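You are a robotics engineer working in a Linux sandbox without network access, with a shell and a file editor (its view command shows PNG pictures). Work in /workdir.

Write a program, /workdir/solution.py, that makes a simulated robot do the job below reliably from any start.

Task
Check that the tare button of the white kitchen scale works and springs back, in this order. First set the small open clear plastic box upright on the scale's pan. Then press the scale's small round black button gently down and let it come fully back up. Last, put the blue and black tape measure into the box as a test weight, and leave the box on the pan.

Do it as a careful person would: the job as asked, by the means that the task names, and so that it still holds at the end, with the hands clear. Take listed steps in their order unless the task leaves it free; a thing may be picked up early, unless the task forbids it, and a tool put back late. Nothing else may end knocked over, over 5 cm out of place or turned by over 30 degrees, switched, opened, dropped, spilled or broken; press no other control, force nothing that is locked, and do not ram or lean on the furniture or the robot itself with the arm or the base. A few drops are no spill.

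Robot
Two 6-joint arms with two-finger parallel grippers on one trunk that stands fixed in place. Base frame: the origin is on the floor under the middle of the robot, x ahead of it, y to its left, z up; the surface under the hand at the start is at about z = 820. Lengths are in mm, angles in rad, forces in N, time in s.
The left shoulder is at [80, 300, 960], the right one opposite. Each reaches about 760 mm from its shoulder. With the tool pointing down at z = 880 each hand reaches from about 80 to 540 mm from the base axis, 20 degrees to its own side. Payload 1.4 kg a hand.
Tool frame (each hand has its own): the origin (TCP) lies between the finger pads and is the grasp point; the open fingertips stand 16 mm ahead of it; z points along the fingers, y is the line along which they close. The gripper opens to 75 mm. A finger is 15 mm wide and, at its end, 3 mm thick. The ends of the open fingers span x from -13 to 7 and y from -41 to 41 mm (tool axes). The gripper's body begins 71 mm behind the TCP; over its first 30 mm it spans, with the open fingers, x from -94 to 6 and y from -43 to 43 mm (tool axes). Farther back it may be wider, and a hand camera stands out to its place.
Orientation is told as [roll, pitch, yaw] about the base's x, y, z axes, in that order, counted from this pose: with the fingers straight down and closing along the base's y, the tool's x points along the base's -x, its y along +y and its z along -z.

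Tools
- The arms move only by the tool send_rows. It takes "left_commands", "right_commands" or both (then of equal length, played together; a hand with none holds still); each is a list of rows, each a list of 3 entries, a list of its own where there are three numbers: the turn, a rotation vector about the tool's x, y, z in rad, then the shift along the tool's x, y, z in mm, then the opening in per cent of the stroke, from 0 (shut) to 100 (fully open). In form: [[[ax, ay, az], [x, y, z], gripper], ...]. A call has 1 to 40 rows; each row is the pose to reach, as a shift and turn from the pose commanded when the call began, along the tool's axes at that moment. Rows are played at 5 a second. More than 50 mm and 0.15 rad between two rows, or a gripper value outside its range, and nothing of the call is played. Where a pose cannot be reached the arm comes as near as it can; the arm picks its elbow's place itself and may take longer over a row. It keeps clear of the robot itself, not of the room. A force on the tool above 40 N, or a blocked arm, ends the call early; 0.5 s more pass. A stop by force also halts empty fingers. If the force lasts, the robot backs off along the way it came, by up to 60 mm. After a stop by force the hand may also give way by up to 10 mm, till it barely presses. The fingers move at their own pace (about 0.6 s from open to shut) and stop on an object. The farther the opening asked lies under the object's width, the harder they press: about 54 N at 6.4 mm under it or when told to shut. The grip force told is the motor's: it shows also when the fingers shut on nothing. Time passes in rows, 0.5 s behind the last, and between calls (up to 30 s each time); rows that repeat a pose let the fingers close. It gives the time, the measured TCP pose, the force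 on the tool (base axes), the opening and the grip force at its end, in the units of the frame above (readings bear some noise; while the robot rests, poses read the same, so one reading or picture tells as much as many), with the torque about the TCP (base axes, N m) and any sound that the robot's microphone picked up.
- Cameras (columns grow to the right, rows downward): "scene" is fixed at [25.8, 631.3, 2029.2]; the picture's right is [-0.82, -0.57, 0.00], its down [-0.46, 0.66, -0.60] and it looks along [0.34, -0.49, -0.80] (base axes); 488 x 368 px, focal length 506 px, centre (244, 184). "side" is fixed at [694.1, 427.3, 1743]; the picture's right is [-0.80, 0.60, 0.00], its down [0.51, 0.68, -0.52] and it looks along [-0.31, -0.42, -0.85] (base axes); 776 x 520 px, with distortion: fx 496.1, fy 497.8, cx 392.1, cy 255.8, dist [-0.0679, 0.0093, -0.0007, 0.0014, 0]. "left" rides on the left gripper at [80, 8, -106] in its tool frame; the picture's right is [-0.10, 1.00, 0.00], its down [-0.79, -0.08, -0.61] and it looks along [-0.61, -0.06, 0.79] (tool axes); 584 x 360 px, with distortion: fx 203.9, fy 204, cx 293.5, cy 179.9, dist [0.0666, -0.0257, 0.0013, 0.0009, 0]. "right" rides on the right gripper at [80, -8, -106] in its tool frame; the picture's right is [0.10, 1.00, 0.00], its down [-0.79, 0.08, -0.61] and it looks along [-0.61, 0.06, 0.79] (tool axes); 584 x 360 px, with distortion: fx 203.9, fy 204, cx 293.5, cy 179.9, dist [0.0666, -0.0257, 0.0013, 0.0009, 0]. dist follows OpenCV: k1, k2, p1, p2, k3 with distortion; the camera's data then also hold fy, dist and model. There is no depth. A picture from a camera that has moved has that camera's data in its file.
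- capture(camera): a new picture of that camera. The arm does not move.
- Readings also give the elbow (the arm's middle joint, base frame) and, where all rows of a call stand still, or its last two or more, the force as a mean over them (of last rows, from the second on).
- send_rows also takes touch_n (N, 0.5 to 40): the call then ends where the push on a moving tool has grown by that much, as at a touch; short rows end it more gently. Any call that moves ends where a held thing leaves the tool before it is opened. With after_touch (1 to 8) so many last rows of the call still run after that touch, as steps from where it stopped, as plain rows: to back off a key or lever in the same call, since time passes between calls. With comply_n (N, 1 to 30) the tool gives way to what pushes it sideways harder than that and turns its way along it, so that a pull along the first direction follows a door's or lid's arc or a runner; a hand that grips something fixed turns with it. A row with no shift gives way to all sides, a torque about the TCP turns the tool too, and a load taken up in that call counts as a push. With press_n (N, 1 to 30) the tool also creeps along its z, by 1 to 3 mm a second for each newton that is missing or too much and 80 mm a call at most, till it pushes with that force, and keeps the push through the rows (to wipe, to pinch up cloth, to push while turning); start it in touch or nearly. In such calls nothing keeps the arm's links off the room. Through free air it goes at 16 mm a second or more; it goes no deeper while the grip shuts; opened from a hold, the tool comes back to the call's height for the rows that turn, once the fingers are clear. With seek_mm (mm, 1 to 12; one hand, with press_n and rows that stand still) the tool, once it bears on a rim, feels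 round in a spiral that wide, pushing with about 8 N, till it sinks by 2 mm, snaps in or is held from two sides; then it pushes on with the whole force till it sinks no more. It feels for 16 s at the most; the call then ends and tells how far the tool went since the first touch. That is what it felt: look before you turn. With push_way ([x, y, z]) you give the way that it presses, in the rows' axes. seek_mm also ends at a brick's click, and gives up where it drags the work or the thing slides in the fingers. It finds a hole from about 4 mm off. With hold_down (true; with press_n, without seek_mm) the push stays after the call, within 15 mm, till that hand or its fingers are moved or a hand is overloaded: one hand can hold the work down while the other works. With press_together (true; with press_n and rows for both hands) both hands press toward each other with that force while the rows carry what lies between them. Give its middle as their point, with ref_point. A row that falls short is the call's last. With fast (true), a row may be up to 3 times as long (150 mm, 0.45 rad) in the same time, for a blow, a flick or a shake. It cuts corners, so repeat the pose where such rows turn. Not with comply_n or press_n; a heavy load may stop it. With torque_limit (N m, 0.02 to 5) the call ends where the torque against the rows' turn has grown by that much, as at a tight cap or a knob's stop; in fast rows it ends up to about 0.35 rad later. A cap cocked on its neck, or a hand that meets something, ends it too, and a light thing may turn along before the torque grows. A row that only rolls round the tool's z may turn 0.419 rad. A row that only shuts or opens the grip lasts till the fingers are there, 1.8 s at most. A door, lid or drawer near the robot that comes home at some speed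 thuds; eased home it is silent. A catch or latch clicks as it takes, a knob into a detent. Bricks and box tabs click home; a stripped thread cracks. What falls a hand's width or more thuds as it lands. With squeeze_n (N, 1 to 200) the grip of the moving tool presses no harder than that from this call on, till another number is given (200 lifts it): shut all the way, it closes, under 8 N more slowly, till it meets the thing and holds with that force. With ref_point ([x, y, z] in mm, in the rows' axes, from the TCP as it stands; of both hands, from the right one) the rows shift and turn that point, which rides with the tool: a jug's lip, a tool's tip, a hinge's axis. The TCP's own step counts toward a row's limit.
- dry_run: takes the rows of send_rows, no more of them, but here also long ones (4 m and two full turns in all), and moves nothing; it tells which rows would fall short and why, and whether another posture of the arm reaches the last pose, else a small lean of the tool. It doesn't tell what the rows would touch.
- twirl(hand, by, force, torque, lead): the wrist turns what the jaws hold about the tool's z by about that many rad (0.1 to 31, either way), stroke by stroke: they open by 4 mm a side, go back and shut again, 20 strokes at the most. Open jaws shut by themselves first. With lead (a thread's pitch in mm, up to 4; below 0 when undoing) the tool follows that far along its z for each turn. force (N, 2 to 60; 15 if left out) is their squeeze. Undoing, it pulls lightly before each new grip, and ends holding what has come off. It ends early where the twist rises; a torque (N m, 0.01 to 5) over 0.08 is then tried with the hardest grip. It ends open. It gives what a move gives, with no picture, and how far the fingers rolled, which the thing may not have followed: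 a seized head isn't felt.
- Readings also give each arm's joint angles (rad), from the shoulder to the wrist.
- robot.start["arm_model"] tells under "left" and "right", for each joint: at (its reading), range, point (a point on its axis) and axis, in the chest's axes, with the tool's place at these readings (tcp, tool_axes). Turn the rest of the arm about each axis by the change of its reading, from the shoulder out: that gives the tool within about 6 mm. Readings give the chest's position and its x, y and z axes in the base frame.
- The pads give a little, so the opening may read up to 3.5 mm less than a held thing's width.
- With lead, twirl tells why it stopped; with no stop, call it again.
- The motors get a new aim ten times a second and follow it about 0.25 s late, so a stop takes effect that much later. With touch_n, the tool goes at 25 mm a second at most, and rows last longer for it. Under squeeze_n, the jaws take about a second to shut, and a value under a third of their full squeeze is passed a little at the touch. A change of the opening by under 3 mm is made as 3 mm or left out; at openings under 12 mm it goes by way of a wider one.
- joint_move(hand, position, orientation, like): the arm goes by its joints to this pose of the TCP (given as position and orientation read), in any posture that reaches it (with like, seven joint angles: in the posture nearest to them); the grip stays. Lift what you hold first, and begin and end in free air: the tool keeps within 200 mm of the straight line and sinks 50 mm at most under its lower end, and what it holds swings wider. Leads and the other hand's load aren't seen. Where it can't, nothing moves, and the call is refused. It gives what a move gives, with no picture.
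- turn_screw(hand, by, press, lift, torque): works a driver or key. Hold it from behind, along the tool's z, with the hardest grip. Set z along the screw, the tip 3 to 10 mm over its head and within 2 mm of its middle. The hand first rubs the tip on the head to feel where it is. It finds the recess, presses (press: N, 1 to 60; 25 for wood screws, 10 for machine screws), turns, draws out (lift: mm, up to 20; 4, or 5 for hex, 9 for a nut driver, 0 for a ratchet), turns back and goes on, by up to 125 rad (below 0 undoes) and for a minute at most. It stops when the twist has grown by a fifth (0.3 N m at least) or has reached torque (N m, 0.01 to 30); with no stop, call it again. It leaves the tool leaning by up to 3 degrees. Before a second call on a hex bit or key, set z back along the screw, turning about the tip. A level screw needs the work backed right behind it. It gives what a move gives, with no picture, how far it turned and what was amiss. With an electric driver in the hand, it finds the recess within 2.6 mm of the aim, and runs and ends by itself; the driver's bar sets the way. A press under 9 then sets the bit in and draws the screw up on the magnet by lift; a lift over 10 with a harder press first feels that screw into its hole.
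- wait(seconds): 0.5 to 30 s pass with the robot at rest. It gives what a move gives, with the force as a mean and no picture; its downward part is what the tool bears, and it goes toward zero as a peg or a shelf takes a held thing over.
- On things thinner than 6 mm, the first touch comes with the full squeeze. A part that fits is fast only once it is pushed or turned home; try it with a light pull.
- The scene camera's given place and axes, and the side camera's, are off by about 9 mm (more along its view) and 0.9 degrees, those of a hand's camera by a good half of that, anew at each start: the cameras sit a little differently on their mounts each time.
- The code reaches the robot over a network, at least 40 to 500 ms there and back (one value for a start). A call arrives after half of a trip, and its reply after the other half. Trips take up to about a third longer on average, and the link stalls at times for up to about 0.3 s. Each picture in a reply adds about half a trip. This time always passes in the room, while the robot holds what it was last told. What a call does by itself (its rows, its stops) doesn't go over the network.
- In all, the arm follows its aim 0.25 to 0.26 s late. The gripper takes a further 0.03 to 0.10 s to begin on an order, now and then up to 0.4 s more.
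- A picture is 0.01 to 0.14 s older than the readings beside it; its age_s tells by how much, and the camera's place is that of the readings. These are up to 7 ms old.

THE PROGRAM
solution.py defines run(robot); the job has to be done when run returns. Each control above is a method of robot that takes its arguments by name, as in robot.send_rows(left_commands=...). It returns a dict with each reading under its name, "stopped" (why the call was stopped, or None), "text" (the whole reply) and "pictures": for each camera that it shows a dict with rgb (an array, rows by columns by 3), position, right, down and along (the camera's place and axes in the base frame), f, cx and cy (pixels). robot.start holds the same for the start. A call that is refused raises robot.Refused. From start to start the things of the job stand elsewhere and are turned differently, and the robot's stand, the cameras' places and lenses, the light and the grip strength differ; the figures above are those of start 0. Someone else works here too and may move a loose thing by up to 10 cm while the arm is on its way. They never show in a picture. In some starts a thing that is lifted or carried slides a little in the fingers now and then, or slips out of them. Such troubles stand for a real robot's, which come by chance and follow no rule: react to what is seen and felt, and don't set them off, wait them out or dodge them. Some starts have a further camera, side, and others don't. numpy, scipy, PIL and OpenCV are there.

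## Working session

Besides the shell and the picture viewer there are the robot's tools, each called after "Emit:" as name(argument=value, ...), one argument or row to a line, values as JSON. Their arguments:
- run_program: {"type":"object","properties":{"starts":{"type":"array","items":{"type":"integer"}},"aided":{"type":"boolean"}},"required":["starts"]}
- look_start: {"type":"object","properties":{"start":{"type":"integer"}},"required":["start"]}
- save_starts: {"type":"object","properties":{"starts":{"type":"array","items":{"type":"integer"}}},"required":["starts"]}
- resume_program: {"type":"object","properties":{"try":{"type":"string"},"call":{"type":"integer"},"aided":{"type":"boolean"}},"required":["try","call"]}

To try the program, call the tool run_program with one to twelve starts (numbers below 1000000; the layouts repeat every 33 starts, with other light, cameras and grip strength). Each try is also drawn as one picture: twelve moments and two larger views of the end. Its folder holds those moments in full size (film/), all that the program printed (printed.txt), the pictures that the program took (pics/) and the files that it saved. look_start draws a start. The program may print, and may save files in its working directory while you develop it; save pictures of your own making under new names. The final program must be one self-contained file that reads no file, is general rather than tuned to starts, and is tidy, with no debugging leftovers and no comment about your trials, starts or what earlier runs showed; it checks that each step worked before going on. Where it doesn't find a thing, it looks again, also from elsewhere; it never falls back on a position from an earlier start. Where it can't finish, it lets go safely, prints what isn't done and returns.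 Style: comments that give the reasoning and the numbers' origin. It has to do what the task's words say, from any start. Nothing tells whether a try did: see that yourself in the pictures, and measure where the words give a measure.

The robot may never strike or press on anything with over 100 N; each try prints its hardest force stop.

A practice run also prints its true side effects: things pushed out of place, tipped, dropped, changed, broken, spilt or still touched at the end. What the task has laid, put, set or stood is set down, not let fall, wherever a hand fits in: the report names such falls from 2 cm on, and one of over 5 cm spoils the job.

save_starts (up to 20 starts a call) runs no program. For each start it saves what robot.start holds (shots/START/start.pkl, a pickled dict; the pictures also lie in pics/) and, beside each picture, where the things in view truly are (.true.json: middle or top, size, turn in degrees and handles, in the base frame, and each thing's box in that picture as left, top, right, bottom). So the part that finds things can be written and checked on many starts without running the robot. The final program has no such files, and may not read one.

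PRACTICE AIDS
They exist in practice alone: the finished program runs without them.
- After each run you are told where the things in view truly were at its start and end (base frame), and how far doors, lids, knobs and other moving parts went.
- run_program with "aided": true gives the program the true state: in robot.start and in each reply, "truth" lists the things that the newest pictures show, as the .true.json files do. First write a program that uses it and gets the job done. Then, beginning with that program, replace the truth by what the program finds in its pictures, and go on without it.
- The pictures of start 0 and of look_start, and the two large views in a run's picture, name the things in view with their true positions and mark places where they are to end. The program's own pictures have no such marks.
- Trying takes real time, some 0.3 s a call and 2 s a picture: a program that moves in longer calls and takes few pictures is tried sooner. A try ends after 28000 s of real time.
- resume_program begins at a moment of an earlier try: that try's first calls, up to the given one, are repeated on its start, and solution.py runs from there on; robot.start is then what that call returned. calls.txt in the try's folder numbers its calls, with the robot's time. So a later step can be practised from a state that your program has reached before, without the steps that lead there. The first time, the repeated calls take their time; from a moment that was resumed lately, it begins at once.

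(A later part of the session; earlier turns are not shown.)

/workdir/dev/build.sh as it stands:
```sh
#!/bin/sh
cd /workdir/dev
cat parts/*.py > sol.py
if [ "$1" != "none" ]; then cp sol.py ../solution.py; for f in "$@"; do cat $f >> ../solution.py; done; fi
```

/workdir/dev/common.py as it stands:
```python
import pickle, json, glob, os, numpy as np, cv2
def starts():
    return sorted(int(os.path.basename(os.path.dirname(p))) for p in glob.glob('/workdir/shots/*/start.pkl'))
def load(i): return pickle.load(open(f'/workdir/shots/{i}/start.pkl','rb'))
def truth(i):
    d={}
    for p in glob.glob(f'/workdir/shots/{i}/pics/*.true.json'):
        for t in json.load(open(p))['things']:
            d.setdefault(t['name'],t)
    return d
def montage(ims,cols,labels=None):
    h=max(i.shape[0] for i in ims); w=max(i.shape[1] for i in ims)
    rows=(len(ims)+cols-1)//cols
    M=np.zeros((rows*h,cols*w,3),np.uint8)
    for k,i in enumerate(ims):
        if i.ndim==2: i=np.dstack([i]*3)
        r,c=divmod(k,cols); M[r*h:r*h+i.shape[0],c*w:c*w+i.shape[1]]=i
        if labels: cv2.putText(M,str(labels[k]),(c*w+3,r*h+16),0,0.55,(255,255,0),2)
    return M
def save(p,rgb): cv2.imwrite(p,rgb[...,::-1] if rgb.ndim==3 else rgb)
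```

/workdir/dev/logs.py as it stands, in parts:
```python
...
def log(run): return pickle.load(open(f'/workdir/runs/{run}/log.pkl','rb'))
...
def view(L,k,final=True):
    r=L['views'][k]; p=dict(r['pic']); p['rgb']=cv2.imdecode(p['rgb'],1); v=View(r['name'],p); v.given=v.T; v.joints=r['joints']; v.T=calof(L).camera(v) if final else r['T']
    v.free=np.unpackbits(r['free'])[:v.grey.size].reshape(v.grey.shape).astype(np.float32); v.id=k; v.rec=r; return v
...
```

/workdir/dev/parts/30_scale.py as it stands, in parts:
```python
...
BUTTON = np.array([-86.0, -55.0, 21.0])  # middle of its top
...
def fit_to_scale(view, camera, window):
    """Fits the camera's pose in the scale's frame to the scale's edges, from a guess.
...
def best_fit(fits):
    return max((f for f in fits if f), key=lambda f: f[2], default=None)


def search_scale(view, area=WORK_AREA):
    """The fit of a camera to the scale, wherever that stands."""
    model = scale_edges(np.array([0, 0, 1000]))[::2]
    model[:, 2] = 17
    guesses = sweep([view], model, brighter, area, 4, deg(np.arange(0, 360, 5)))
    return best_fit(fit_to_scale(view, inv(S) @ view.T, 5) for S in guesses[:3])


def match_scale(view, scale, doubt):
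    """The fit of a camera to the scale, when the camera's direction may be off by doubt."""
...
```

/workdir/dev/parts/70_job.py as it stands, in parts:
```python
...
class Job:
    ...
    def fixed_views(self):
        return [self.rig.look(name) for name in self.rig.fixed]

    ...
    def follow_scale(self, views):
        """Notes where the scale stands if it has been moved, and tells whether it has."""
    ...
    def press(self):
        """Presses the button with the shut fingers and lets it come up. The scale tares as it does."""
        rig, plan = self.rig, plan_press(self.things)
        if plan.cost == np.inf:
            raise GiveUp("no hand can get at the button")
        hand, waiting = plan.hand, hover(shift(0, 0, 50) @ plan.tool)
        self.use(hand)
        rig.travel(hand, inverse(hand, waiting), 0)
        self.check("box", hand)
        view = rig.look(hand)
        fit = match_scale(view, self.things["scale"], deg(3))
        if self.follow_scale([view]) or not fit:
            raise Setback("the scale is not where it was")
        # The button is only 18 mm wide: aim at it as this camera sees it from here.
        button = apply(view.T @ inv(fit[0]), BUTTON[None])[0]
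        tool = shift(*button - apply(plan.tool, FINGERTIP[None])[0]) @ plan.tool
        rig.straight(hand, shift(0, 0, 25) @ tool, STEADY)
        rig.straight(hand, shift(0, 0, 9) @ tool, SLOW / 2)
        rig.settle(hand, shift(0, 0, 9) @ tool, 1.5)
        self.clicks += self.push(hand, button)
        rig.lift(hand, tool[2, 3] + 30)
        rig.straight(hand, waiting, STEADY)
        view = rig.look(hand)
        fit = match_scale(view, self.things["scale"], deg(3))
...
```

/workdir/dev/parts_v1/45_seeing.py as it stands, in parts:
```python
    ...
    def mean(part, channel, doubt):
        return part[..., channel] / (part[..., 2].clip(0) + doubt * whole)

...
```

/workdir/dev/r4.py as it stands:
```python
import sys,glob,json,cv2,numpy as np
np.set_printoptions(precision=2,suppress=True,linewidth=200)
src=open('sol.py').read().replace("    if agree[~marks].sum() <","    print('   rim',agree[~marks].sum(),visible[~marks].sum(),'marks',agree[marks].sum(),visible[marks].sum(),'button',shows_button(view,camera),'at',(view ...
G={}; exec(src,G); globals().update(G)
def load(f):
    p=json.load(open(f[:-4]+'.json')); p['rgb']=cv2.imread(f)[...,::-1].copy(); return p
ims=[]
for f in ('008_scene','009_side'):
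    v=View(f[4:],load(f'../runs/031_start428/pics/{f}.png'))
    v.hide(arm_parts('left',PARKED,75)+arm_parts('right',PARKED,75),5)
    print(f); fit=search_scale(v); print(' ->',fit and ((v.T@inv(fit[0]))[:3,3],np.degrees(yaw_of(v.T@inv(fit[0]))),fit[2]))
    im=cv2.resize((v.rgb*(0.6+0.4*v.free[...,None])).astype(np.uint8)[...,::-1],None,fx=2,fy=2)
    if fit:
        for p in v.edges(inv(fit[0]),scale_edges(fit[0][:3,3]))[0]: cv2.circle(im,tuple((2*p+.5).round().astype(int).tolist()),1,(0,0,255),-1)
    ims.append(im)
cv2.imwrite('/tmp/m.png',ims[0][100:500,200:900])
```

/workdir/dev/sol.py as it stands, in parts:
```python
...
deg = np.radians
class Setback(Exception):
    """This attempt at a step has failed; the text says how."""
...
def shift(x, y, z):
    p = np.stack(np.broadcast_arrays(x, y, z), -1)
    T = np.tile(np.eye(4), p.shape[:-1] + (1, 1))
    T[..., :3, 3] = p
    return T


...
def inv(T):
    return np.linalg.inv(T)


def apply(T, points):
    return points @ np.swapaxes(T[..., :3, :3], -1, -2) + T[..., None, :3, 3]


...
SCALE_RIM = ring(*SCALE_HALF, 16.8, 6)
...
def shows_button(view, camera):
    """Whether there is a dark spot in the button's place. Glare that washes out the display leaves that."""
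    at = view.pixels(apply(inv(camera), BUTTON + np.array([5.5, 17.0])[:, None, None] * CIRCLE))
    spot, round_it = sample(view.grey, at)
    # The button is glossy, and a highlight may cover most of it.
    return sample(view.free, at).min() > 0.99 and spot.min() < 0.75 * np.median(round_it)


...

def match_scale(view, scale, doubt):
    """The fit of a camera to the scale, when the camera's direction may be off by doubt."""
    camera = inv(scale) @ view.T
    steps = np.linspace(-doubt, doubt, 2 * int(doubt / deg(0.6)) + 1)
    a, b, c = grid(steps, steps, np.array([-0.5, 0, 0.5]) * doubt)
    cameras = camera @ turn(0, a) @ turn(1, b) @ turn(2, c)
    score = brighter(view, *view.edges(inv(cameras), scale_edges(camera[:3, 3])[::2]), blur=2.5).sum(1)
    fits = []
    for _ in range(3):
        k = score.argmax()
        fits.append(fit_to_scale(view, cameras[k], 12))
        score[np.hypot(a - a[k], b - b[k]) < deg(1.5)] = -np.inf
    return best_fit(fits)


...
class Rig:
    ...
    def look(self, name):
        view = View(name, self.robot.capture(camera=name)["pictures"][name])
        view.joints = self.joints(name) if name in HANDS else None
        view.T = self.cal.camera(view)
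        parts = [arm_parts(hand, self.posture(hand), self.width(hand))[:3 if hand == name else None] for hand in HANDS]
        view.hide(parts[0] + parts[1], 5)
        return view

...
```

```bash
cd /workdir/dev; cat parts/20_shapes.py parts/40_things.py parts/45_seeing.py
```

```text
# ---------------------------------------------------------------- shapes
# Each thing has its own frame, with the origin under its middle on the surface
# that it stands on and x along its long side.

def outline(a, b, radius, step):
    """Points and outward normals round a rounded rectangle of half sides a and b."""
    points, normals = [], []
    for k, corner in enumerate([(1, 1), (-1, 1), (-1, -1), (1, -1)]):
        count = int(radius * np.pi / 2 / step + 0.5)
        for share in (np.arange(count) + 0.5) / max(count, 1):
            n = np.array([np.cos((k + share) * np.pi / 2), np.sin((k + share) * np.pi / 2)])
            points.append(np.multiply(corner, [a - radius, b - radius]) + radius * n)
            normals.append(n)
        n = np.array([(0, 1), (-1, 0), (0, -1), (1, 0)][k], float)
        half = (a, b)[k % 2] - radius
        count = int(2 * half / step + 0.5)
        for share in (np.arange(count) + 0.5) / max(count, 1):
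            points.append(n * [a, b] + np.array([-n[1], n[0]]) * half * (2 * share - 1))
            normals.append(n)
    return np.array(points), np.array(normals)


def ring(a, b, radius, z, step, middle=(0, 0)):
    """A level outline as rows of point and outward normal."""
    points, normals = outline(a, b, radius, step)
    return np.c_[points + middle, np.full(len(points), z), normals, np.zeros(len(points))]


CIRCLE = ring(1, 1, 1, 0, 0.4)[:, :3]


def tubes(centres, along, radius, out, span):
    """Short pieces of a rounded edge, once for each side that can stand out in a picture.

    The surface is there within the angle span of the direction out.
    """
    out = out / np.linalg.norm(out, axis=-1, keepdims=True)
    columns = [*np.transpose(centres), *np.transpose(along), radius, *np.transpose(out), np.cos(span)]
    rows = np.column_stack(np.broadcast_arrays(*columns))
    return np.vstack([rows, rows * [1, 1, 1, -1, -1, -1, 1, 1, 1, 1, 1]])


def block(xs, ys, zs):
    return np.array(list(itertools.product(xs, ys, zs)), float)


# A finger is a wedge: its edge on the camera's side is straight, the other
# slants by 42 degrees. Rows: tool z, from x, to x, thickness. The end is as
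# the task gives it; the rest is measured from the hand cameras' pictures.
FINGER = [(16, -6, 7, 3), (8, -13, 7, 5), (0, -20, 7, 8), (-10, -29, 7, 12), (-20, -38, 7, 15),
          (-31, -48, 7, 19), (-42, -58, 7, 22), (-60, -90, 8, 23), (-71, -90, 8, 23)]
BODY = block((-94, -60, -25, 8), (-45, 0, 45), (-58, -101))
WRIST = block((-76, -12), (-32, 32), (-101, -150, -200))
STALK = np.vstack([block((15, 45), (-10, 10), (-105, -120)), block((70, 102), (-22, 22), (-98, -130))])


def finger(sign, opening):
    return np.array([(x, sign * (opening / 2 + y), z) for z, x0, x1, thick in FINGER
                     for x in (x0, (x0 + x1) / 2, x1) for y in (0, thick)], float)


def hand_points(opening):
    return np.vstack([finger(1, opening), finger(-1, opening), BODY, WRIST, STALK])


def arm_parts(hand, q, opening):
    """The arm as convex clouds in the base frame; the first three are what its own camera sees."""
    frames = chain(hand, q)
    parts = [apply(frames[-1], p) for p in (finger(1, opening), finger(-1, opening), BODY, WRIST, STALK)]
    # The links are some 80 mm thick; the wrist's motor stands out 110 mm ahead.
    link = np.vstack([45 * np.eye(3), -45 * np.eye(3), block((-26, 26), (-26, 26), (-26, 26))])
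    parts += [np.vstack([apply(a, link), apply(b, link)]) for a, b in zip(frames[:3], frames[1:4])]
    return parts + [apply(frames[3], block((-110, 0), (-35, 35), (-45, 35)))]


# ---------------------------------------------------------------- pictures

class View:
    """A picture with its camera's pose T (x right, y down, z along the view)."""

    def __init__(self, name, picture):
        self.name = name
        self.rgb = np.asarray(picture["rgb"])
        self.grey = cv2.cvtColor(self.rgb, cv2.COLOR_RGB2GRAY).astype(np.float32)
        axes = np.array([picture["right"], picture["down"], picture["along"]], float).T
        self.T = pose(Rotation.from_matrix(axes).as_matrix(), picture["position"])
        self.focal = (picture["f"], picture.get("fy") or picture["f"])
        self.centre = (picture["cx"], picture["cy"])
        self.dist = np.zeros(5) if picture.get("dist") is None else np.array(picture["dist"], float)
        self.free = np.ones_like(self.grey)
        self.joints = None
        self.cache = {}

    def pixels(self, local):
        """Pixels of points given in the camera's frame; those behind it land far outside."""
        z = np.maximum(local[..., 2], 1e-3)
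        x, y = local[..., 0] / z, local[..., 1] / z
        k1, k2, p1, p2, k3 = self.dist
        r2 = np.minimum(x * x + y * y, 3.5)  # beyond the picture's corner the polynomial folds back
        radial = 1 + r2 * (k1 + r2 * (k2 + r2 * k3))
        u = x * radial + 2 * p1 * x * y + p2 * (r2 + 2 * np.minimum(x * x, r2))
        v = y * radial + 2 * p2 * x * y + p1 * (r2 + 2 * np.minimum(y * y, r2))
        return np.clip(np.stack([u, v], -1) * self.focal + self.centre, -5000, 5000)

    def project(self, points):
        return self.pixels(apply(inv(self.T), points))

    def cover(self, parts, margin):
        """Mask of the convex clouds' outlines, grown by margin pixels."""
        mask = np.zeros(self.grey.shape, np.uint8)
        for part in parts:
            local = apply(inv(self.T), part)
            local = local[local[:, 2] > 15]
            if len(local) > 2:
                cv2.fillConvexPoly(mask, cv2.convexHull(self.pixels(local).round().astype(np.int32)), 1)
        return cv2.dilate(mask, cv2.getStructuringElement(cv2.MORPH_ELLIPSE, (2 * margin + 1,) * 2))

    def hide(self, parts, margin):
        """Marks what the clouds cover, and the picture's border, as telling nothing."""
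        self.free = 1 - self.cover(parts, margin).astype(np.float32)
        self.free[:2] = self.free[-2:] = self.free[:, :2] = self.free[:, -2:] = 0
        self.cache.clear()

    def slope(self, blur):
        """Gradient of the grey picture per pixel, and 0 where the robot is in the way."""
        if blur not in self.cache:
            soft = cv2.GaussianBlur(self.grey, (0, 0), blur)
            self.cache[blur] = np.dstack([cv2.Sobel(soft, -1, *d) / 8 * self.free for d in ((1, 0), (0, 1))])
        return self.cache[blur]

    def edges(self, to_camera, model):
        """Pixels and outward unit normals in the picture of a ring model's rows."""
        points, out = model[:, :3], model[:, 3:6]
        at = self.pixels(apply(to_camera, points))
        along = self.pixels(apply(to_camera, points + np.cross(UP, out))) - at
        normal = along[..., ::-1] * [1, -1] / (np.linalg.norm(along, axis=-1, keepdims=True) + 1e-9)
        outward = self.pixels(apply(to_camera, points + out)) - at
        return at, normal * np.sign((outward * normal).sum(-1, keepdims=True))

    def contour(self, T, model):
        """Pixels, outward normals and weights of the outline of a tube model at poses T."""
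        to_camera = inv(self.T) @ T
        centre, along, radius, out, least = np.split(model, [3, 6, 7, 10], axis=1)
        across = np.cross(along, centre - inv(to_camera)[..., None, :3, 3])
        size = np.linalg.norm(across, axis=-1, keepdims=True) + 1e-9
        across /= size
        near = radius * np.linalg.norm(along, axis=-1, keepdims=True) / size  # radius over distance
        points = centre + across * radius / np.sqrt(np.maximum(1 - near ** 2, 0.3))
        at = self.pixels(apply(to_camera, points))
        run = 10 * (self.pixels(apply(to_camera, points + along / 10)) - at)
        length = np.linalg.norm(run, axis=-1) + 1e-9
        weight = np.clip(1 + 10 * ((across * out).sum(-1) - least[:, 0]), 0, 1) * np.sqrt(np.minimum(length, 30))
        return at, run[..., ::-1] * [1, -1] / length[..., None], weight / (weight.sum(-1, keepdims=True) + 1e-9)


def sample(image, at):
    """Interpolated values at pixels of any shape; 0 outside the picture."""
    flat = at.reshape(-1, 2).astype(np.float32)
    rows = np.zeros((-(-len(flat) // 512) * 512, 2), np.float32)  # OpenCV wants a map with short sides
    rows[:len(flat)] = flat
    values = cv2.remap(image, rows.reshape(-1, 512, 2), None, cv2.INTER_LINEAR, borderValue=0)
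    return values.reshape((-1,) + image.shape[2:])[:len(flat)].reshape(at.shape[:-1] + image.shape[2:])


def sweep(views, model, respond, area, step, yaws, base=TABLE):
    """The best standing poses of a ring model within area (x0, x1, y0, y1).

    respond(view, pixels, normals) tells how well an edge of the model's kind is
    seen there. It is worked out once for each height and direction on a level
    grid, so that every pose costs only a sum of shifted copies.
    """
    pad = int(np.linalg.norm(model[:, :2], axis=1).max() / step) + 2
    xs = np.arange(area[0] - pad * step, area[1] + pad * step, step)
    ys = np.arange(area[2] - pad * step, area[3] + pad * step, step)
    X, Y = np.meshgrid(xs, ys, indexing="ij")
    ways = 24
    layers = {z: np.zeros((ways,) + X.shape, np.float32) for z in set(model[:, 2])}
    for view, (z, layer) in itertools.product(views, layers.items()):
        points = np.dstack([X, Y, np.full_like(X, base + z)])
        at = view.project(points)
        du, dv = (view.project(points + d) - at for d in np.eye(3)[:2])
        for k in range(ways):
            along = dv * np.cos(2 * np.pi * k / ways) - du * np.sin(2 * np.pi * k / ways)
            normal = along[..., ::-1] * [-1, 1] / (np.linalg.norm(along, axis=-1, keepdims=True) + 1e-9)
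            layer[k] += cv2.dilate(respond(view, at, normal).astype(np.float32), np.ones((2, 2)))
    nx, ny = len(xs) - 2 * pad, len(ys) - 2 * pad
    score = np.zeros((len(yaws), nx, ny), np.float32)
    for total, yaw in zip(score, yaws):
        cells = np.ceil(apply(turn(2, yaw), model[:, :3])[:, :2] / step).astype(int) + pad
        way = np.round((np.arctan2(model[:, 4], model[:, 3]) + yaw) * ways / 2 / np.pi).astype(int) % ways
        for (i, j), k, z in zip(cells, way, model[:, 2]):
            total += layers[z][k, i:i + nx, j:j + ny]
    best, found = score.max(0), []
    for _ in range(5):
        i, j = np.unravel_index(best.argmax(), best.shape)
        found.append(placed(xs[i + pad], ys[j + pad], base, yaws[score[:, i, j].argmax()]))
        best[max(i - 4, 0):i + 5, max(j - 4, 0):j + 5] = -np.inf
    return found


def climb(score, T, spread, rounds=10, tries=160):
    """The best pose near T, which is thought to be off by about spread in its six numbers.

    Each round draws its tries like the best eighth of the round before, so the
    search follows the narrow valleys that a single picture leaves.
    """
    rng = np.random.default_rng(0)
    spread = np.array(spread, float)
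    share = np.log((tries // 8 + 0.5) / np.arange(1, tries // 8 + 1))
    share /= share.sum()
    mean, best, scatter = np.zeros(6), np.zeros(6), 1.4 * np.eye(6)
    for _ in range(rounds):
        x = np.vstack([mean, best, rng.multivariate_normal(mean, scatter, tries)])
        moves = shift(*(x * spread)[:, :3].T)
        moves[:, :3, :3] = Rotation.from_rotvec((x * spread)[:, 3:]).as_matrix()
        elite = x[np.argsort(0.01 * (x ** 2 * (spread > 0)).sum(1) - score(T @ moves))[:len(share)]]
        scatter = 0.8 * ((elite - mean).T * share) @ (elite - mean) + 0.1 * scatter
        mean, best = share @ elite, elite[0]
    return T @ nudge(best * spread)


# ---------------------------------------------------------------- box and tape measure
# Measured from level views. The box is 162 x 90 x 61 over its rim and tapers to
# a floor of 136 x 68. The tape measure is a D, 69 long and 67 high, and 35
# thick over the blue disc on each face.

BOX_HEIGHT = 61.0
BOX_FLOOR = 4.0
BOX_TOP, BOX_FOOT = np.array([78.5, 42.5, 20.0]), np.array([68.0, 34.0, 14.0])  # half sides, corner radius
TAPE_RADIUS, TAPE_HALF = 34.0, 17.5
TAPE_HUB = np.array([0.0, 0.0, 33.0])


def box_wall(z):
    """Half sides and corner radius of the wall at a height."""
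    share = np.clip(np.asarray(z) / BOX_HEIGHT, 0, 1)
    return [foot + (top - foot) * share for foot, top in zip(BOX_FOOT, BOX_TOP)]


def tape_profile(count):
    angles = np.linspace(0, np.pi, count)
    arc = np.c_[np.cos(angles), np.sin(angles)] * TAPE_RADIUS + TAPE_HUB[::2]
    return np.vstack([arc, block((-TAPE_RADIUS, TAPE_RADIUS), (0, 16), [0])[:, :2]])


POINTS = {"box": np.vstack([ring(*box_wall(z), z, 15)[:, :3] for z in (0, 20, 40, BOX_HEIGHT)]),
          "tape": np.array([(x, y, z) for x, z in tape_profile(9) for y in (-TAPE_HALF, TAPE_HALF)]),
          "scale": np.vstack([ring(*SCALE_HALF, z, 30)[:, :3] for z in (0, PAN[2])])}
MIDDLE = {"box": np.array([0, 0, BOX_HEIGHT / 2]), "tape": TAPE_HUB, "scale": PAN * [0, 0, 1]}


def middle(thing, T):
    return apply(T, MIDDLE[thing][None])[..., 0, :]


def rounded(x, y, a, b, radius):
    """Signed distance to a rounded rectangle."""
    dx, dy = np.abs(x) - a + radius, np.abs(y) - b + radius
    return np.hypot(np.maximum(dx, 0), np.maximum(dy, 0)) + np.minimum(np.maximum(dx, dy), 0) - radius


def gap(thing, T, points):
    """Signed distance from points to a thing at pose T."""
    x, y, z = np.moveaxis(apply(inv(T), points), -1, 0)
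    if thing == "scale":
        beside, beyond = rounded(x, y, *SCALE_HALF), z - PAN[2]
    elif thing == "box":
        beside, beyond = np.abs(rounded(x, y, *box_wall(z))) - 2, z - BOX_HEIGHT
    else:
        beside = np.maximum(np.hypot(x, np.maximum(z - TAPE_HUB[2], 0)) - TAPE_RADIUS, -z)
        beyond = np.abs(y) - TAPE_HALF
    return np.hypot(np.maximum(beside, 0), np.maximum(beyond, 0)) + np.minimum(np.maximum(beside, beyond), 0)


def clearance(points, things):
    """Least distance from each cloud of points to the table and the things."""
    gaps = [gap(thing, T, points) for thing, T in things.items()]
    return np.min(gaps + [points[..., 2] - TABLE], axis=0).min(-1)


def resting(thing, T, height):
    """The poses T, raised or lowered until the thing touches a level surface."""
    return shift(0, 0, height - apply(T, POINTS[thing])[..., 2].min(-1)) @ T


def ground(points, things):
    """Height of what a thing would rest on at these points: the table, the scale or the box's floor."""
    x, y, _ = np.moveaxis(apply(inv(things["scale"]), points), -1, 0)
    height = np.where(rounded(x, y, *SCALE_HALF) < 0, TABLE + PAN[2], TABLE)
    if "box" in things:
        x, y, _ = np.moveaxis(apply(inv(things["box"]), points), -1, 0)
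        height = np.where(rounded(x, y, *BOX_TOP) < 0, things["box"][2, 3] + BOX_FLOOR, height)
    return height


def landed(thing, T, things):
    """How a thing that is lowered at pose T comes to rest: level, or leaning on the scale's edge."""
    a, b = grid(*[deg(np.arange(-18, 19, 3))] * 2)
    at = shift(*middle(thing, T))
    poses = at @ turn(0, a) @ turn(1, b) @ inv(at) @ T
    points = apply(poses, POINTS[thing])
    rise = (ground(points, others(things, thing)) - points[..., 2]).max(-1)
    return shift(0, 0, rise.min()) @ poses[rise.argmin()]


def sunk(thing, T, things):
    """Whether a pose is impossible, because it reaches through most of the scale's height."""
    return gap("scale", things["scale"], apply(T, POINTS[thing])).min() < -0.8 * PAN[2]


def in_box(tape, box):
    x, y, z = apply(inv(box), middle("tape", tape)[None])[0]
    return rounded(x, y, *BOX_FOOT) < 0 and z < BOX_HEIGHT


def others(things, thing):
    return {name: T for name, T in things.items() if name != thing}


# ---------------------------------------------------------------- finding them
# Both are matched by their outlines. The clear box is brighter than the top and
# darker than the scale, so only the direction of its faint edges counts. The
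# tape measure, black or blue, is darker in red than what lies behind it.

def box_outline():
    """The rim's bead, 5.6 thick, the rounded edge of the floor, and the walls' four corners."""
    rim, foot = ring(*BOX_TOP, BOX_HEIGHT - 2.8, 10), ring(*BOX_FOOT - 3, 3.5, 10)
    parts = [tubes(rim[:, :3], 10 * np.cross(UP, rim[:, 3:]), 2.8, rim[:, 3:], np.pi),
             tubes(foot[:, :3], 10 * np.cross(UP, foot[:, 3:]), 3.5, foot[:, 3:] - UP, deg(50))]
    z = np.linspace(7, 50, 6)
    a, b, radius = box_wall(z)
    for x, y in itertools.product((-1, 1), repeat=2):
        axis = np.c_[x * (a - radius), y * (b - radius), z]
        parts.append(tubes(axis, axis[1] - axis[0], radius + 0.5, np.array([x, y, -0.2]), deg(45)))
    return np.vstack(parts)


def tape_outline():
    """The edges of both faces, rounded by 5 mm, the round top, and the foot's two ends."""
    radius, across, rows = TAPE_RADIUS - 4.5, np.array([0.0, 1.0, 0.0]), []
    for corner, side in ((radius, 1), (0.1, -1)):  # round above the hub, square below it
        edge = ring(radius, radius, corner, 0, 7)[:, [0, 2, 1, 3, 5, 4]]
        rows.append(edge[side * edge[:, 2] > 0])
    points, normals = np.split(np.vstack(rows), 2, axis=1)
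    # Toward the foot the case grows 4 mm longer, and thinner away from the discs.
    points[:, 0] *= 1 + 0.06 * (-points[:, 2] / radius).clip(0)
    half = TAPE_HALF - 5 - 0.12 * (np.linalg.norm(points, axis=1, keepdims=True) - radius)
    steps = (-10, -3.5, 3.5, 10)
    parts = [tubes(block([0], steps, TAPE_HUB[2:]), 7 * across, radius + 5, UP, deg(90))]
    for s in (-1, 1):
        face = TAPE_HUB + points + s * half * across
        parts += [tubes(face, 7 * np.cross(across, normals), 5, normals + s * across, deg(45)),
                  tubes(block([s * (radius + 2)], steps, [4]), 7 * across, 5, np.array([s, 0, -1]), deg(45))]
    return np.vstack(parts)


def lined_up(view, at, normal):
    """From about -1 to 1: whether the edges at these pixels lie square to the normals."""
    if "lines" not in view.cache:
        u, v = np.moveaxis(view.slope(1.3), -1, 0)
        tensor = cv2.GaussianBlur(np.dstack([u * u - v * v, 2 * u * v, u * u + v * v]), (0, 0), 1.0)
        grain = 3 * np.percentile(tensor[..., 2][view.free > 0], 30) + 0.05
        view.cache["lines"] = tensor[..., :2] * (view.free / (strength(tensor[..., 2]) + grain))[..., None]
    lines, u, v = sample(view.cache["lines"], at), normal[..., 0], normal[..., 1]
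    return lines[..., 0] * (u * u - v * v) + lines[..., 1] * 2 * u * v


def dark_inside(view, at, normal):
    """From about -1 to 1: whether red rises along the normals, by some per cent a pixel or more."""
    if "red" not in view.cache:
        red = cv2.GaussianBlur(np.log(view.rgb[..., 0] + np.float32(15)), (0, 0), 2.0)
        slope = np.dstack([cv2.Sobel(red, -1, *d) / 8 * view.free for d in ((1, 0), (0, 1))])
        view.cache["red"] = slope / np.sqrt(strength((slope ** 2).sum(-1)) + 0.02 ** 2)[..., None]
    across = (sample(view.cache["red"], at) * normal).sum(-1)
    return across * np.abs(across)


def strength(energy):
    """What an edge is measured against: mostly itself, but its surroundings too, so that its crest stands out."""
    return 0.7 * energy + 0.3 * cv2.GaussianBlur(energy, (0, 0), 4.0)


LOOKS = {"box": (box_outline(), lined_up), "tape": (tape_outline(), dark_inside)}
CHANCE = 0.25                       # the match that clutter reaches now and then
SURE = {"box": 0.46, "tape": 0.65}  # between that and the things' own match


def agreement(thing, views, T):
    """The mean match of the outline at poses T, up to 1; drawn toward chance where little of it is in view."""
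    if T.ndim == 3 and len(T) > 200:  # a few at a time, to spare memory
        return np.concatenate([agreement(thing, views, part) for part in np.array_split(T, len(T) // 100)])
    model, respond = LOOKS[thing]
    match = shown = 0
    for view in views:
        at, normal, weight = view.contour(T, model)
        match += (respond(view, at, normal) * weight).sum(-1)
        shown += (sample(view.free, at) * weight).sum(-1)
    return (match + 0.4 * CHANCE) / (shown + 0.4)


def refine(thing, views, T, spread, pivot=None):
    """The best pose near T. spread is that of the six numbers of the pivot, by default level at the thing's middle."""
    pivot = shift(*middle(thing, T)) if pivot is None else pivot
    rest = inv(pivot) @ T
    return climb(lambda P: agreement(thing, views, P @ rest), pivot, spread) @ rest


BOX_RINGS = np.vstack([ring(*BOX_TOP + 1.5, BOX_HEIGHT - 2.5, 7), ring(*BOX_FOOT + 1.5, 2, 11)])


def box_guesses(views, area, things):
    """The best poses at the top's height and at the pan's, less those inside the scale or in the air beside it."""
    def respond(view, at, normal):
        return lined_up(view, at, normal) - 0.4 * sample(view.free, at)

    poses = np.concatenate([sweep(views, BOX_RINGS, respond, area, 4, deg(np.arange(0, 180, 5)), base)
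                            for base in (TABLE, TABLE + PAN[2])])
    x, y, z = (inv(things["scale"]) @ poses)[:, :3, 3].T
    astray = rounded(x, y, *SCALE_HALF) * np.sign(z - PAN[2] / 2)
    return poses[astray <= max(10, astray.min())]


def tape_colours(view):
    """For each pixel: dark in red, blue, and in view."""
    if "colours" not in view.cache:
        rgb = cv2.GaussianBlur(view.rgb.astype(np.float32), (0, 0), 0.8)
        # The top around the scale gives the picture's brightness and colour cast.
        at = view.project(block(np.arange(460, 760, 10), np.arange(-450, 450, 10), [TABLE]))
        top = sample(rgb, at)[sample(view.free, at) > 0.99]
        red, _, blue = np.moveaxis(rgb / (np.median(top if len(top) > 20 else rgb.reshape(-1, 3), axis=0) + 1), -1, 0)
        tint = np.clip(((blue - red) / (blue + red + 0.15) - 0.08) / 0.15, 0, 1)
        dark = np.maximum(np.clip((0.85 - red) / 0.25, 0, 1), tint)
        view.cache["colours"] = np.dstack([dark, tint, np.ones_like(dark)]) * view.free[..., None]
    return view.cache["colours"]


LYING = turn(0, np.pi / 2) @ shift(*-TAPE_HUB)
# Five groups: standing, and lying with the foot to each of four sides.
TAPE_STANCES = [resting("tape", poses, 0) for poses in [turn(2, deg(np.arange(0, 180, 15)))]
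                + np.split(turn(2, deg(np.arange(0, 360, 18))) @ LYING, 4)]


def tape_guesses(views, area, things):
    """The best of each group of stances, at places that are dark, with some blue, and light all round."""
    x, y = grid(np.arange(area[0], area[1], 5.0), np.arange(area[2], area[3], 5.0))
    base = ground(np.c_[x, y, 0 * x], others(things, "tape"))
    rank = shown = 0
    for view in views:
        hubs = apply(inv(view.T), np.c_[x, y, base + 26])
        core, round_it = (sample(tape_colours(view), view.pixels(hubs[:, None] + r * CIRCLE)) for r in (26, 48))
        rank = rank + (core[..., 0].mean(1) + 0.3 * core[..., 1].max(1) - 0.8 * core[..., 1].mean(1) ** 2
                       - round_it[..., 0].sum(1) / (round_it[..., 2].sum(1) + 0.1)) * core[..., 2].mean(1)
        shown = shown + core[..., 2].mean(1)
    rank = rank / (shown + 0.5)
    found = []
    for _ in range(4):
        k = rank.argmax()
        near = np.hypot(x - x[k], y - y[k])
        found += best_stances(views, shift(x, y, base)[near < 20])
        rank[near < 30] = -np.inf
    return found


def best_stances(views, places):
    return [best_of("tape", views, (places[:, None] @ stances).reshape(-1, 4, 4))[0] for stances in TAPE_STANCES]


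GUESSES = {"box": box_guesses, "tape": tape_guesses}
LEVEL = [5, 5, 0, 0, 0, 0.1]  # how far off a guess at a level thing may be


def best_of(thing, views, poses):
    """The poses, the best match first."""
    poses = np.array(poses)
    return poses[np.argsort(-agreement(thing, views, poses))]


def locate(thing, views, area, things):
    """Poses of a thing that rests level within area (x0, x1, y0, y1), the best match first."""
    guesses = best_of(thing, views, GUESSES[thing](views, area, things))
    return best_of(thing, views, [refine(thing, views, T, LEVEL) for T in guesses[:5]])


ANY_WAY = shift(0, 0, np.zeros(600))
ANY_WAY[:, :3, :3] = Rotation.random(len(ANY_WAY), random_state=0).as_matrix()


def black_foot(views, T):
    """From 0 to 1: whether both corners of the tape measure's foot are black. Its blue slider juts out like one."""
    corners = apply(T, block((-30, 30), (-12, 12), [5]))
    dark, blue, shown = np.moveaxis([sample(tape_colours(view), view.project(corners)) for view in views], -1, 0)
    return (dark - blue + 1 - shown).reshape(len(views), 2, 2).max(2).mean()


def examine(thing, views, T, things):
    """The pose of a thing that close pictures show at about T: level, unless it has fallen and leans on something."""
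    things, hub = others(things, thing), middle(thing, T)
    starts = [T, landed(thing, T, things)]
    if thing == "tape":  # being nearly round, it is found at its place sooner than the right way round
        x, y = grid(*(c + np.arange(-12, 13, 3) for c in hub[:2]))
        places = shift(x, y, ground(np.c_[x, y, 0 * x], things))
        T = max([T] + [refine(thing, views, S, LEVEL) for S in best_stances(views, places)],
                key=lambda S: agreement(thing, views, S) + 0.3 * black_foot(views, S))
        starts += list(best_of(thing, views, places[len(x) // 2] @ shift(*TAPE_HUB) @ ANY_WAY @ shift(*-TAPE_HUB))[:4])
    askew = best_of(thing, views, [refine(thing, views, S, [6, 6, 6, 0.15, 0.15, 0.15]) for S in starts])[0]
    askew = refine(thing, views, askew, [2, 2, 2, 0.05, 0.05, 0.05])
    leans = min(gap(name, S, apply(askew, POINTS[thing])).min() for name, S in things.items()) < 6
    if leans and (sunk(thing, T, things) or agreement(thing, views, askew) > agreement(thing, views, T) + 0.1):
        return askew if askew[2, 1] > 0 else askew @ turn(2, np.pi)  # the same shape, with its y side up
    return T


def recognised(thing, views, T, things):
    """Whether two close pictures show the thing at pose T."""
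    if sunk(thing, T, things):
        return False  # what matches there is the scale's own outline
    if thing == "box":
        return agreement(thing, views, T) > SURE[thing]
    inside = [tape_colours(view)[view.cover([apply(T, POINTS[thing])], 0) > 0] for view in views]
    _, blue, shown = np.vstack(inside).sum(0)
    veiled = 0.1 * in_box(T, things["box"])  # seen through, the box's walls are milky
    # Other dark things are all black or all blue.
    return 0.02 * shown < blue < 0.6 * shown and agreement(thing, views, T) > SURE[thing] - veiled


def shifted(thing, views, T):
    """Whether the thing matches clearly better somewhere within 110 mm than at pose T."""
    spread = [4, 4, 2.5, 0.012, 0.012, 0.05]  # what the calibration leaves
    x, y = grid(*[np.arange(-104.0, 105, 4)] * 2)
    x, y = (a[np.abs(np.hypot(x, y) - 65) < 45] for a in (x, y))
    poses = shift(x, y, 0) @ T
    rank = agreement(thing, views, poses)
    here = refine(thing, views, T, spread)
    for _ in range(3):
        k = rank.argmax()
        there = refine(thing, views, poses[k], spread)
        if apart(there, here) > 15 and agreement(thing, views, there) > agreement(thing, views, here) + 0.05:
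            return True
        rank[np.hypot(x - x[k], y - y[k]) < 15] = -np.inf
    return agreement(thing, views, here) < CHANCE + 0.05


def around(T, reach):
    return T[0, 3] - reach, T[0, 3] + reach, T[1, 3] - reach, T[1, 3] + reach
```

```bash
cd /workdir/dev; cat logs.py; cat log.py | head -80; ls ../runs | tail -30; cat ../runs/032_start351/printed.txt | head -30; diff <(sed -n '/^def fit_to_scale/,/^def best_fit/p' parts_v4/30_scale.py) <(sed -n '/^def fit_to_scale/,/^def best_fit/p' parts/30_scale.py)
```

```text
from common import *; from sol import *
import time,sys,glob,json,os
np.set_printoptions(precision=1,suppress=True,linewidth=200)
NAMES = {"box": "small lidded box", "tape": "tape measure", "scale": "kitchen scale", "button": "kitchen scale tare button"}
def log(run): return pickle.load(open(f'/workdir/runs/{run}/log.pkl','rb'))
def runs(*pats): return sorted((os.path.basename(os.path.dirname(p)) for pat in pats for p in glob.glob(f'/workdir/runs/{pat}/log.pkl')),key=lambda r:(r[:3],int(r.split('start')[1].split('_')[0])))
def calof(L):
    c=Calibration(L['nominal']); c.error=L['error']; c.scales=L['scales']; return c
def view(L,k,final=True):
    r=L['views'][k]; p=dict(r['pic']); p['rgb']=cv2.imdecode(p['rgb'],1); v=View(r['name'],p); v.given=v.T; v.joints=r['joints']; v.T=calof(L).camera(v) if final else r['T']
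    v.free=np.unpackbits(r['free'])[:v.grey.size].reshape(v.grey.shape).astype(np.float32); v.id=k; v.rec=r; return v
def truth_at(L,k):
    d={}
    for r in [L['start']]+L['views'][:k+1]:
        for t in r.get('truth') or []: d[t['name']]=t
    return d
def true_pose(L,k,thing):
    d=truth_at(L,k); s=d[NAMES['scale']]; t=d[NAMES[thing]]
    D=L['scales'][-1]@inv(placed(*s['centre'][:2],TABLE,deg(s['yaw']+90)))
    return D@placed(*t['centre'][:2],t['centre'][2]-{'box':30.5,'tape':33.3}[thing],deg(t['yaw'])),t['tilt']


# ======== DEV: logging
import pickle as _pickle, sys as _sys, time as _time, traceback as _tb
np.set_printoptions(precision=1, suppress=True, linewidth=200)
LOG = {"views": [], "notes": [], "moves": []}
TRUTH = {}
NAMES = {"box": "small lidded box", "tape": "tape measure", "scale": "kitchen scale", "button": "kitchen scale tare button"}
def note(*a):
    LOG["notes"].append(" ".join(str(x) for x in a))
def _stack():
    f, out = _sys._getframe(2), []
    while f and len(out) < 6:
        out.append(f.f_code.co_name); f = f.f_back
    return out
class _Proxy:
    def __init__(s, robot): s._r = robot; s.start = robot.start; s.Refused = robot.Refused; s.cap = None; s.n = 0; s._see(robot.start)
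    def _see(s, r):
        for t in r.get("truth") or []: TRUTH[t["name"]] = t
    def __getattr__(s, k):
        def call(**kw):
            r = getattr(s._r, k)(**kw); s._see(r); s.n += 1
            if k == "capture": s.cap = r
            else: LOG["moves"].append((s.n, k, kw, {a: b for a, b in r.items() if a not in ("pictures", "truth")}, _stack()))
            return r
        return call
_look = Rig.look
def _look2(self, name):
    v = _look(self, name); r = self.robot.cap
    v.id = len(LOG["views"])
    LOG["views"].append(dict(name=name, pic={k: (cv2.imencode(".png", x)[1] if k == "rgb" else x) for k, x in r["pictures"][name].items()}, call=self.robot.n,
        now={a: b for a, b in self.now.items() if a not in ("pictures", "truth")}, truth=r.get("truth"), T=v.T, free=np.packbits(v.free > .5), joints=v.joints, stack=_stack(),
        scale=self.cal.scales[-1] if self.cal.scales else None, tools={h: self.tool(h) for h in HANDS}, opening=dict(self.opening)))
    return v
Rig.look = _look2
JOB = []
_init = Job.__init__
def _init2(self, robot): _init(self, robot); JOB.append(self)
Job.__init__ = _init2
_run = run
def run(robot):
    t0 = _time.process_time()
    try: _run(_Proxy(robot))
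    except Exception: print(_tb.format_exc()[-900:])
    cal = JOB[0].rig.cal
    LOG.update(error=cal.error, nominal=cal.nominal, scales=cal.scales, things=JOB[0].things, cpu=_time.process_time() - t0, start={a: b for a, b in robot.start.items() if a != "pictures"})
    _pickle.dump(LOG, open("log.pkl", "wb")); open("notes.txt", "w").write("\n".join(LOG["notes"]))

# notes on what the job does
def _tr(thing):
    t = TRUTH.get(NAMES[thing])
    return "-" if not t else f"{np.array(t['centre'])} yaw {t['yaw']} tilt {t.get('tilt')}"
def _p(thing, T): return f"{middle(thing, T)} yaw {np.degrees(yaw_of(T)):.0f} lean {np.degrees(lean_of(T)):.0f}"
def _wrap(cls, name, after=None):
    f = getattr(cls, name)
    def g(self, *a, **k):
        rig = self if cls is Rig else self.rig
        head = f"[{rig.robot.n} t{rig.now['t']:.0f} v{len(LOG['views'])}] {name} {[x for x in a if isinstance(x, str)]}"
        try: r = f(self, *a, **k)
        except Exception as e:
            note(head, "RAISED", repr(e)); raise
        note(head, after(self, r, *a) if after else r)
        return r
    setattr(cls, name, g)
_wrap(Job, "calibrate", lambda s, r: f"scale {_p('scale', s.things['scale'])} true {_tr('scale')}")
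_wrap(Job, "survey", lambda s, r: "")
_wrap(Job, "inspect", lambda s, r, th, T: f"{r} {_p(th, s.things[th]) if r else ''} true {_tr(th)}")
_wrap(Job, "check", lambda s, r, th, h: f"true {_tr(th)}")
_wrap(Job, "take", lambda s, r, th, p: f"cost {p.cost:.1f} {p.hand} tilt {np.degrees(np.arccos(-p.tool[2, 2])):.0f} lead {apart(p.entry, p.tool):.0f} width {r.width} off {s.rig.tool(p.hand)[:3, 3] - p.tool[:3, 3]}")
_wrap(Job, "move", lambda s, r, th, p: f"{_p(th, s.things[th])} goal {_p(th, p.goal)}")
_wrap(Job, "put_back"); _wrap(Job, "press"); _wrap(Job, "push")
_wrap(Rig, "lower", lambda s, r, h, g: f"left {r:.1f}")
_wrap(Load, "watch", lambda s, r: f"w {s.width} {_p(s.thing, s.pose())} dz {s.held[2, 3] - s.plan.held[2, 3]:.1f} loose {s.loose()} true {_tr(s.thing)}")
_wrap(Load, "set_down")
028_start351
029_start351
029_start42923
029_start42924
029_start42925
029_start46226
029_start49527
029_start52829
029_start52830
029_start56131
029_start56132
030_start46201
030_start46226
030_start49500
031_start419
031_start420
031_start421
031_start422
031_start423
031_start425
031_start426
031_start427
031_start428
031_start429
032_start351
032_start428
032_start46226
032_start59403
032_start59417
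032_start59424
Looking again, because the box seems to have been moved.
Looking again, because the scale is not where it was.
Looking again, because the scale is not where it was.
Looking again, because the scale is not where it was.
Looking again, because the scale is not where it was.
Looking again, because the scale is not where it was.
Looking again, because the scale is not where it was.
Looking again, because the scale is not where it was.
Looking again, because the scale is not where it was.
Not finished, because too many attempts have failed: the button has not been pressed; the tape measure is not in the box.
34,35c34,36
<     marked = agree[marks].sum() >= max(10, 0.4 * visible[marks].sum()) or shows_button(view, camera)
<     if agree[~marks].sum() < 0.65 * visible[~marks].sum() or not marked:
---
>     marked = agree.sum() >= 0.7 * visible.sum() and agree[marks].sum() >= max(10, 0.4 * visible[marks].sum())
>     glaring = agree[~marks].sum() >= 0.85 * len(SCALE_RIM) and shows_button(view, camera)
>     if not (marked or glaring):
```

```bash
cd /workdir/dev; export OMP_NUM_THREADS=1; ./build.sh none; cat > r6.py <<'E'
from logs import *
import sol
src=open('sol.py').read().replace("    if not (marked or glaring):","    print('   rim',agree[~marks].sum(),visible[~marks].sum(),len(SCALE_RIM),'marks',agree[marks].sum(),visible[marks].sum(),'button',shows_button(view,camera),'share %.2f'%agree.mean())\n    if not (marked or glaring):")
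G={}; exec(src,G)
for run in sys.argv[1:]:
    L=log(run)
    for k,r in enumerate(L['views']):
        if r['stack'][0]=='press':
            v=view(L,k); print(run,k,v.name); f=G['match_scale'](v,L['scales'][-1],deg(3)); print('  ->',bool(f))
            cv2.imwrite('/tmp/m.png',cv2.resize(v.rgb[...,::-1],None,fx=2,fy=2))
E
python3 r6.py 032_start351 | head -30
```

```text
032_start351 49 right
   rim 101 102 122 marks 9 46 button True share 0.65
   rim 102 102 122 marks 9 46 button True share 0.66
   rim 101 102 122 marks 9 46 button True share 0.65
  -> False
032_start351 57 right
   rim 103 103 122 marks 10 46 button True share 0.67
   rim 103 103 122 marks 10 46 button True share 0.67
   rim 103 103 122 marks 9 46 button True share 0.67
  -> False
032_start351 65 right
   rim 99 102 122 marks 9 46 button True share 0.64
   rim 99 102 122 marks 8 46 button True share 0.64
   rim 99 102 122 marks 8 46 button True share 0.64
  -> False
032_start351 73 right
   rim 102 102 122 marks 13 46 button True share 0.68
   rim 102 102 122 marks 14 46 button True share 0.69
   rim 102 102 122 marks 14 46 button True share 0.69
  -> False
032_start351 81 right
   rim 102 102 122 marks 7 46 button True share 0.65
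   rim 101 102 122 marks 9 46 button True share 0.65
   rim 101 102 122 marks 8 46 button True share 0.65
  -> False
032_start351 89 right
   rim 101 102 122 marks 14 46 button True share 0.68
   rim 101 102 122 marks 16 46 button True share 0.70
   rim 101 102 122 marks 15 46 button True share 0.69
  -> False
```

View /tmp/m.png

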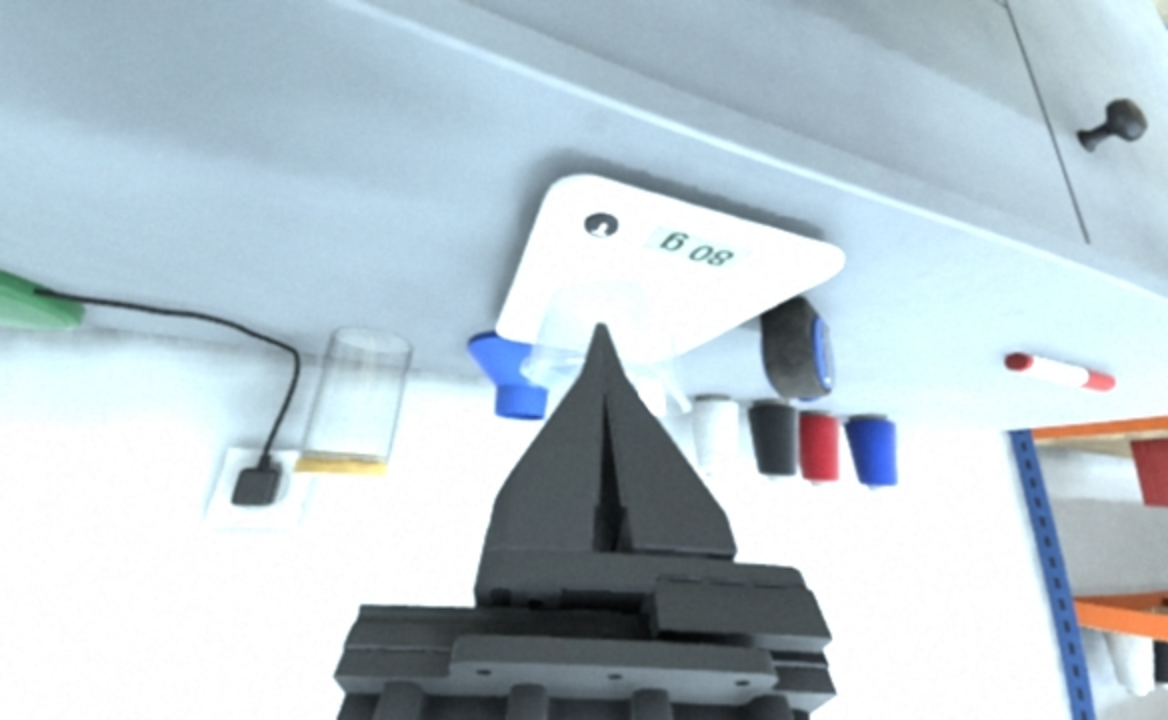

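```bash
cd /workdir/dev; export OMP_NUM_THREADS=1; python3 - <<'E'
import re
p='parts/30_scale.py'; s=open(p).read()
s=s.replace("glaring = agree[~marks].sum() >= 0.85 * len(SCALE_RIM) and shows_button(view, camera)","glaring = agree[~marks].sum() >= 0.8 * visible[~marks].sum() and shows_button(view, camera)")
s=s.replace('''    return best_fit(fit_to_scale(view, inv(S) @ view.T, 5) for S in guesses[:3])
''','''    fit = best_fit(fit_to_scale(view, inv(S) @ view.T, 5) for S in guesses[:3])
    # Among so many places, a part of the outline is matched by chance; the whole outline alone is a share of 0.73.
    return fit if fit and fit[2] > 0.6 else None
''')
open(p,'w').write(s)
E
./build.sh none; sed -i 's/    if agree\[~marks\].sum() <"/    if not (marked or glaring):"/; s/\\n    if agree\[~marks\].sum() <"/\\n    if not (marked or glaring):"/' r4.py; sed -i 's/\\n    if agree\[~marks\].sum() </\\n    if not (marked or glaring):/' r4.py; python3 r4.py; python3 r6.py 032_start351 | grep -- '->'; (time python3 r5.py fixed) 2>&1 | tail -8 & (time python3 r5.py hand) 2>&1 | tail -8; wait
```

```text
008_scene
   rim 79 79 marks 3 46 button False at [601.36 -69.85 823.56] 179.74004778150726
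   rim 54 83 marks 19 46 button True at [ 599.69 -129.09  856.19] 87.20962640105519
   rim 78 78 marks 1 46 button False at [599.49 -72.71 826.14] 179.5362708013195
 -> None
009_side
   rim 122 122 marks 44 46 button True at [591.64 -86.26 821.05] -0.1506220483870654
   rim 62 122 marks 13 46 button False at [627.95 -83.63 824.12] 179.24962834463827
   rim 89 122 marks 1 46 button False at [ 566.12 -102.93  800.67] -179.61811304744737
 -> (array([591.64, -86.26, 821.05]), np.float64(-0.1506220483870654), np.float64(0.9880952380952381))
  -> True
  -> True
  -> True
  -> True
  -> True
  -> True
  -> True
  -> True
fixed 1 [np.int64(122), np.int64(15), np.int64(0)]
fixed 0 [np.int64(113), np.int64(24), np.int64(0)]

real	1m28.191s
user	1m24.564s
sys	0m2.131s
hand 1 [np.int64(133), np.int64(8), np.int64(0)]
hand 0 [np.int64(19), np.int64(116), np.int64(0)]

real	1m29.176s
user	1m26.494s
sys	0m0.469s
```

```bash
cd /workdir/dev; export OMP_NUM_THREADS=1; python3 - <<'E'
p='parts/30_scale.py'; s=open(p).read()
s=s.replace('''    fit = best_fit(fit_to_scale(view, inv(S) @ view.T, 5) for S in guesses[:3])
    # Among so many places, a part of the outline is matched by chance; the whole outline alone is a share of 0.73.
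    return fit if fit and fit[2] > 0.6 else None
''','''    return best_fit(fit_to_scale(view, inv(S) @ view.T, 5) for S in guesses[:3])
''')
open(p,'w').write(s)
E
./build.sh none; (time python3 r5.py fixed) 2>&1 | tail -12 & (time python3 r5.py hand) 2>&1 | tail -12; wait
```

```text
FALSE ('020_start26421', 23) right [ 520.5 -142.1] 175.69876509245628 0.27976190476190477
hand 1 [np.int64(133), np.int64(8), np.int64(0)]
hand 0 [np.int64(21), np.int64(113), np.int64(1)]

real	1m23.033s
user	1m21.684s
sys	0m0.300s
fixed 1 [np.int64(128), np.int64(9), np.int64(0)]
fixed 0 [np.int64(123), np.int64(14), np.int64(0)]

real	1m23.564s
user	1m20.458s
sys	0m1.572s
```

```bash
cd /workdir/dev; export OMP_NUM_THREADS=1; python3 - <<'E'
p='parts/30_scale.py'; s=open(p).read()
s=s.replace('''    glaring = agree[~marks].sum() >= 0.8 * visible[~marks].sum() and shows_button(view, camera)
    if not (marked or glaring):
''','''    outlined = agree[~marks].sum() >= max(0.8 * visible[~marks].sum(), len(SCALE_RIM) / 2)
    if not (marked or outlined and shows_button(view, camera)):
''')
open(p,'w').write(s)
p='parts/70_job.py'; s=open(p).read()
old=s[s.index("        view = rig.look(hand)\n        fit = match_scale(view, self.things[\"scale\"], deg(3))\n        if self.follow_scale([view])"):s.index("        tool = shift(*button - apply(plan.tool")]
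new='''        view = rig.look(hand)
        if self.follow_scale([view] + self.fixed_views()):
            raise Setback("the scale seems to have been moved")
        # The button is only 18 mm wide: if this camera shows the scale, aim at it as it is seen from here.
        fit = match_scale(view, self.things["scale"], deg(3))
        button = apply(view.T @ inv(fit[0]) if fit else self.things["scale"], BUTTON[None])[0]
'''
s=s.replace(old,new); open(p,'w').write(s)
E
./build.sh none; (time python3 r5.py fixed) 2>&1 | tail -12 & (time python3 r5.py hand) 2>&1 | tail -12; wait
```

```text
hand 1 [np.int64(133), np.int64(8), np.int64(0)]
hand 0 [np.int64(21), np.int64(114), np.int64(0)]

real	1m24.247s
user	1m22.961s
sys	0m0.276s
fixed 1 [np.int64(128), np.int64(9), np.int64(0)]
fixed 0 [np.int64(123), np.int64(14), np.int64(0)]

real	1m24.444s
user	1m20.841s
sys	0m1.818s
```

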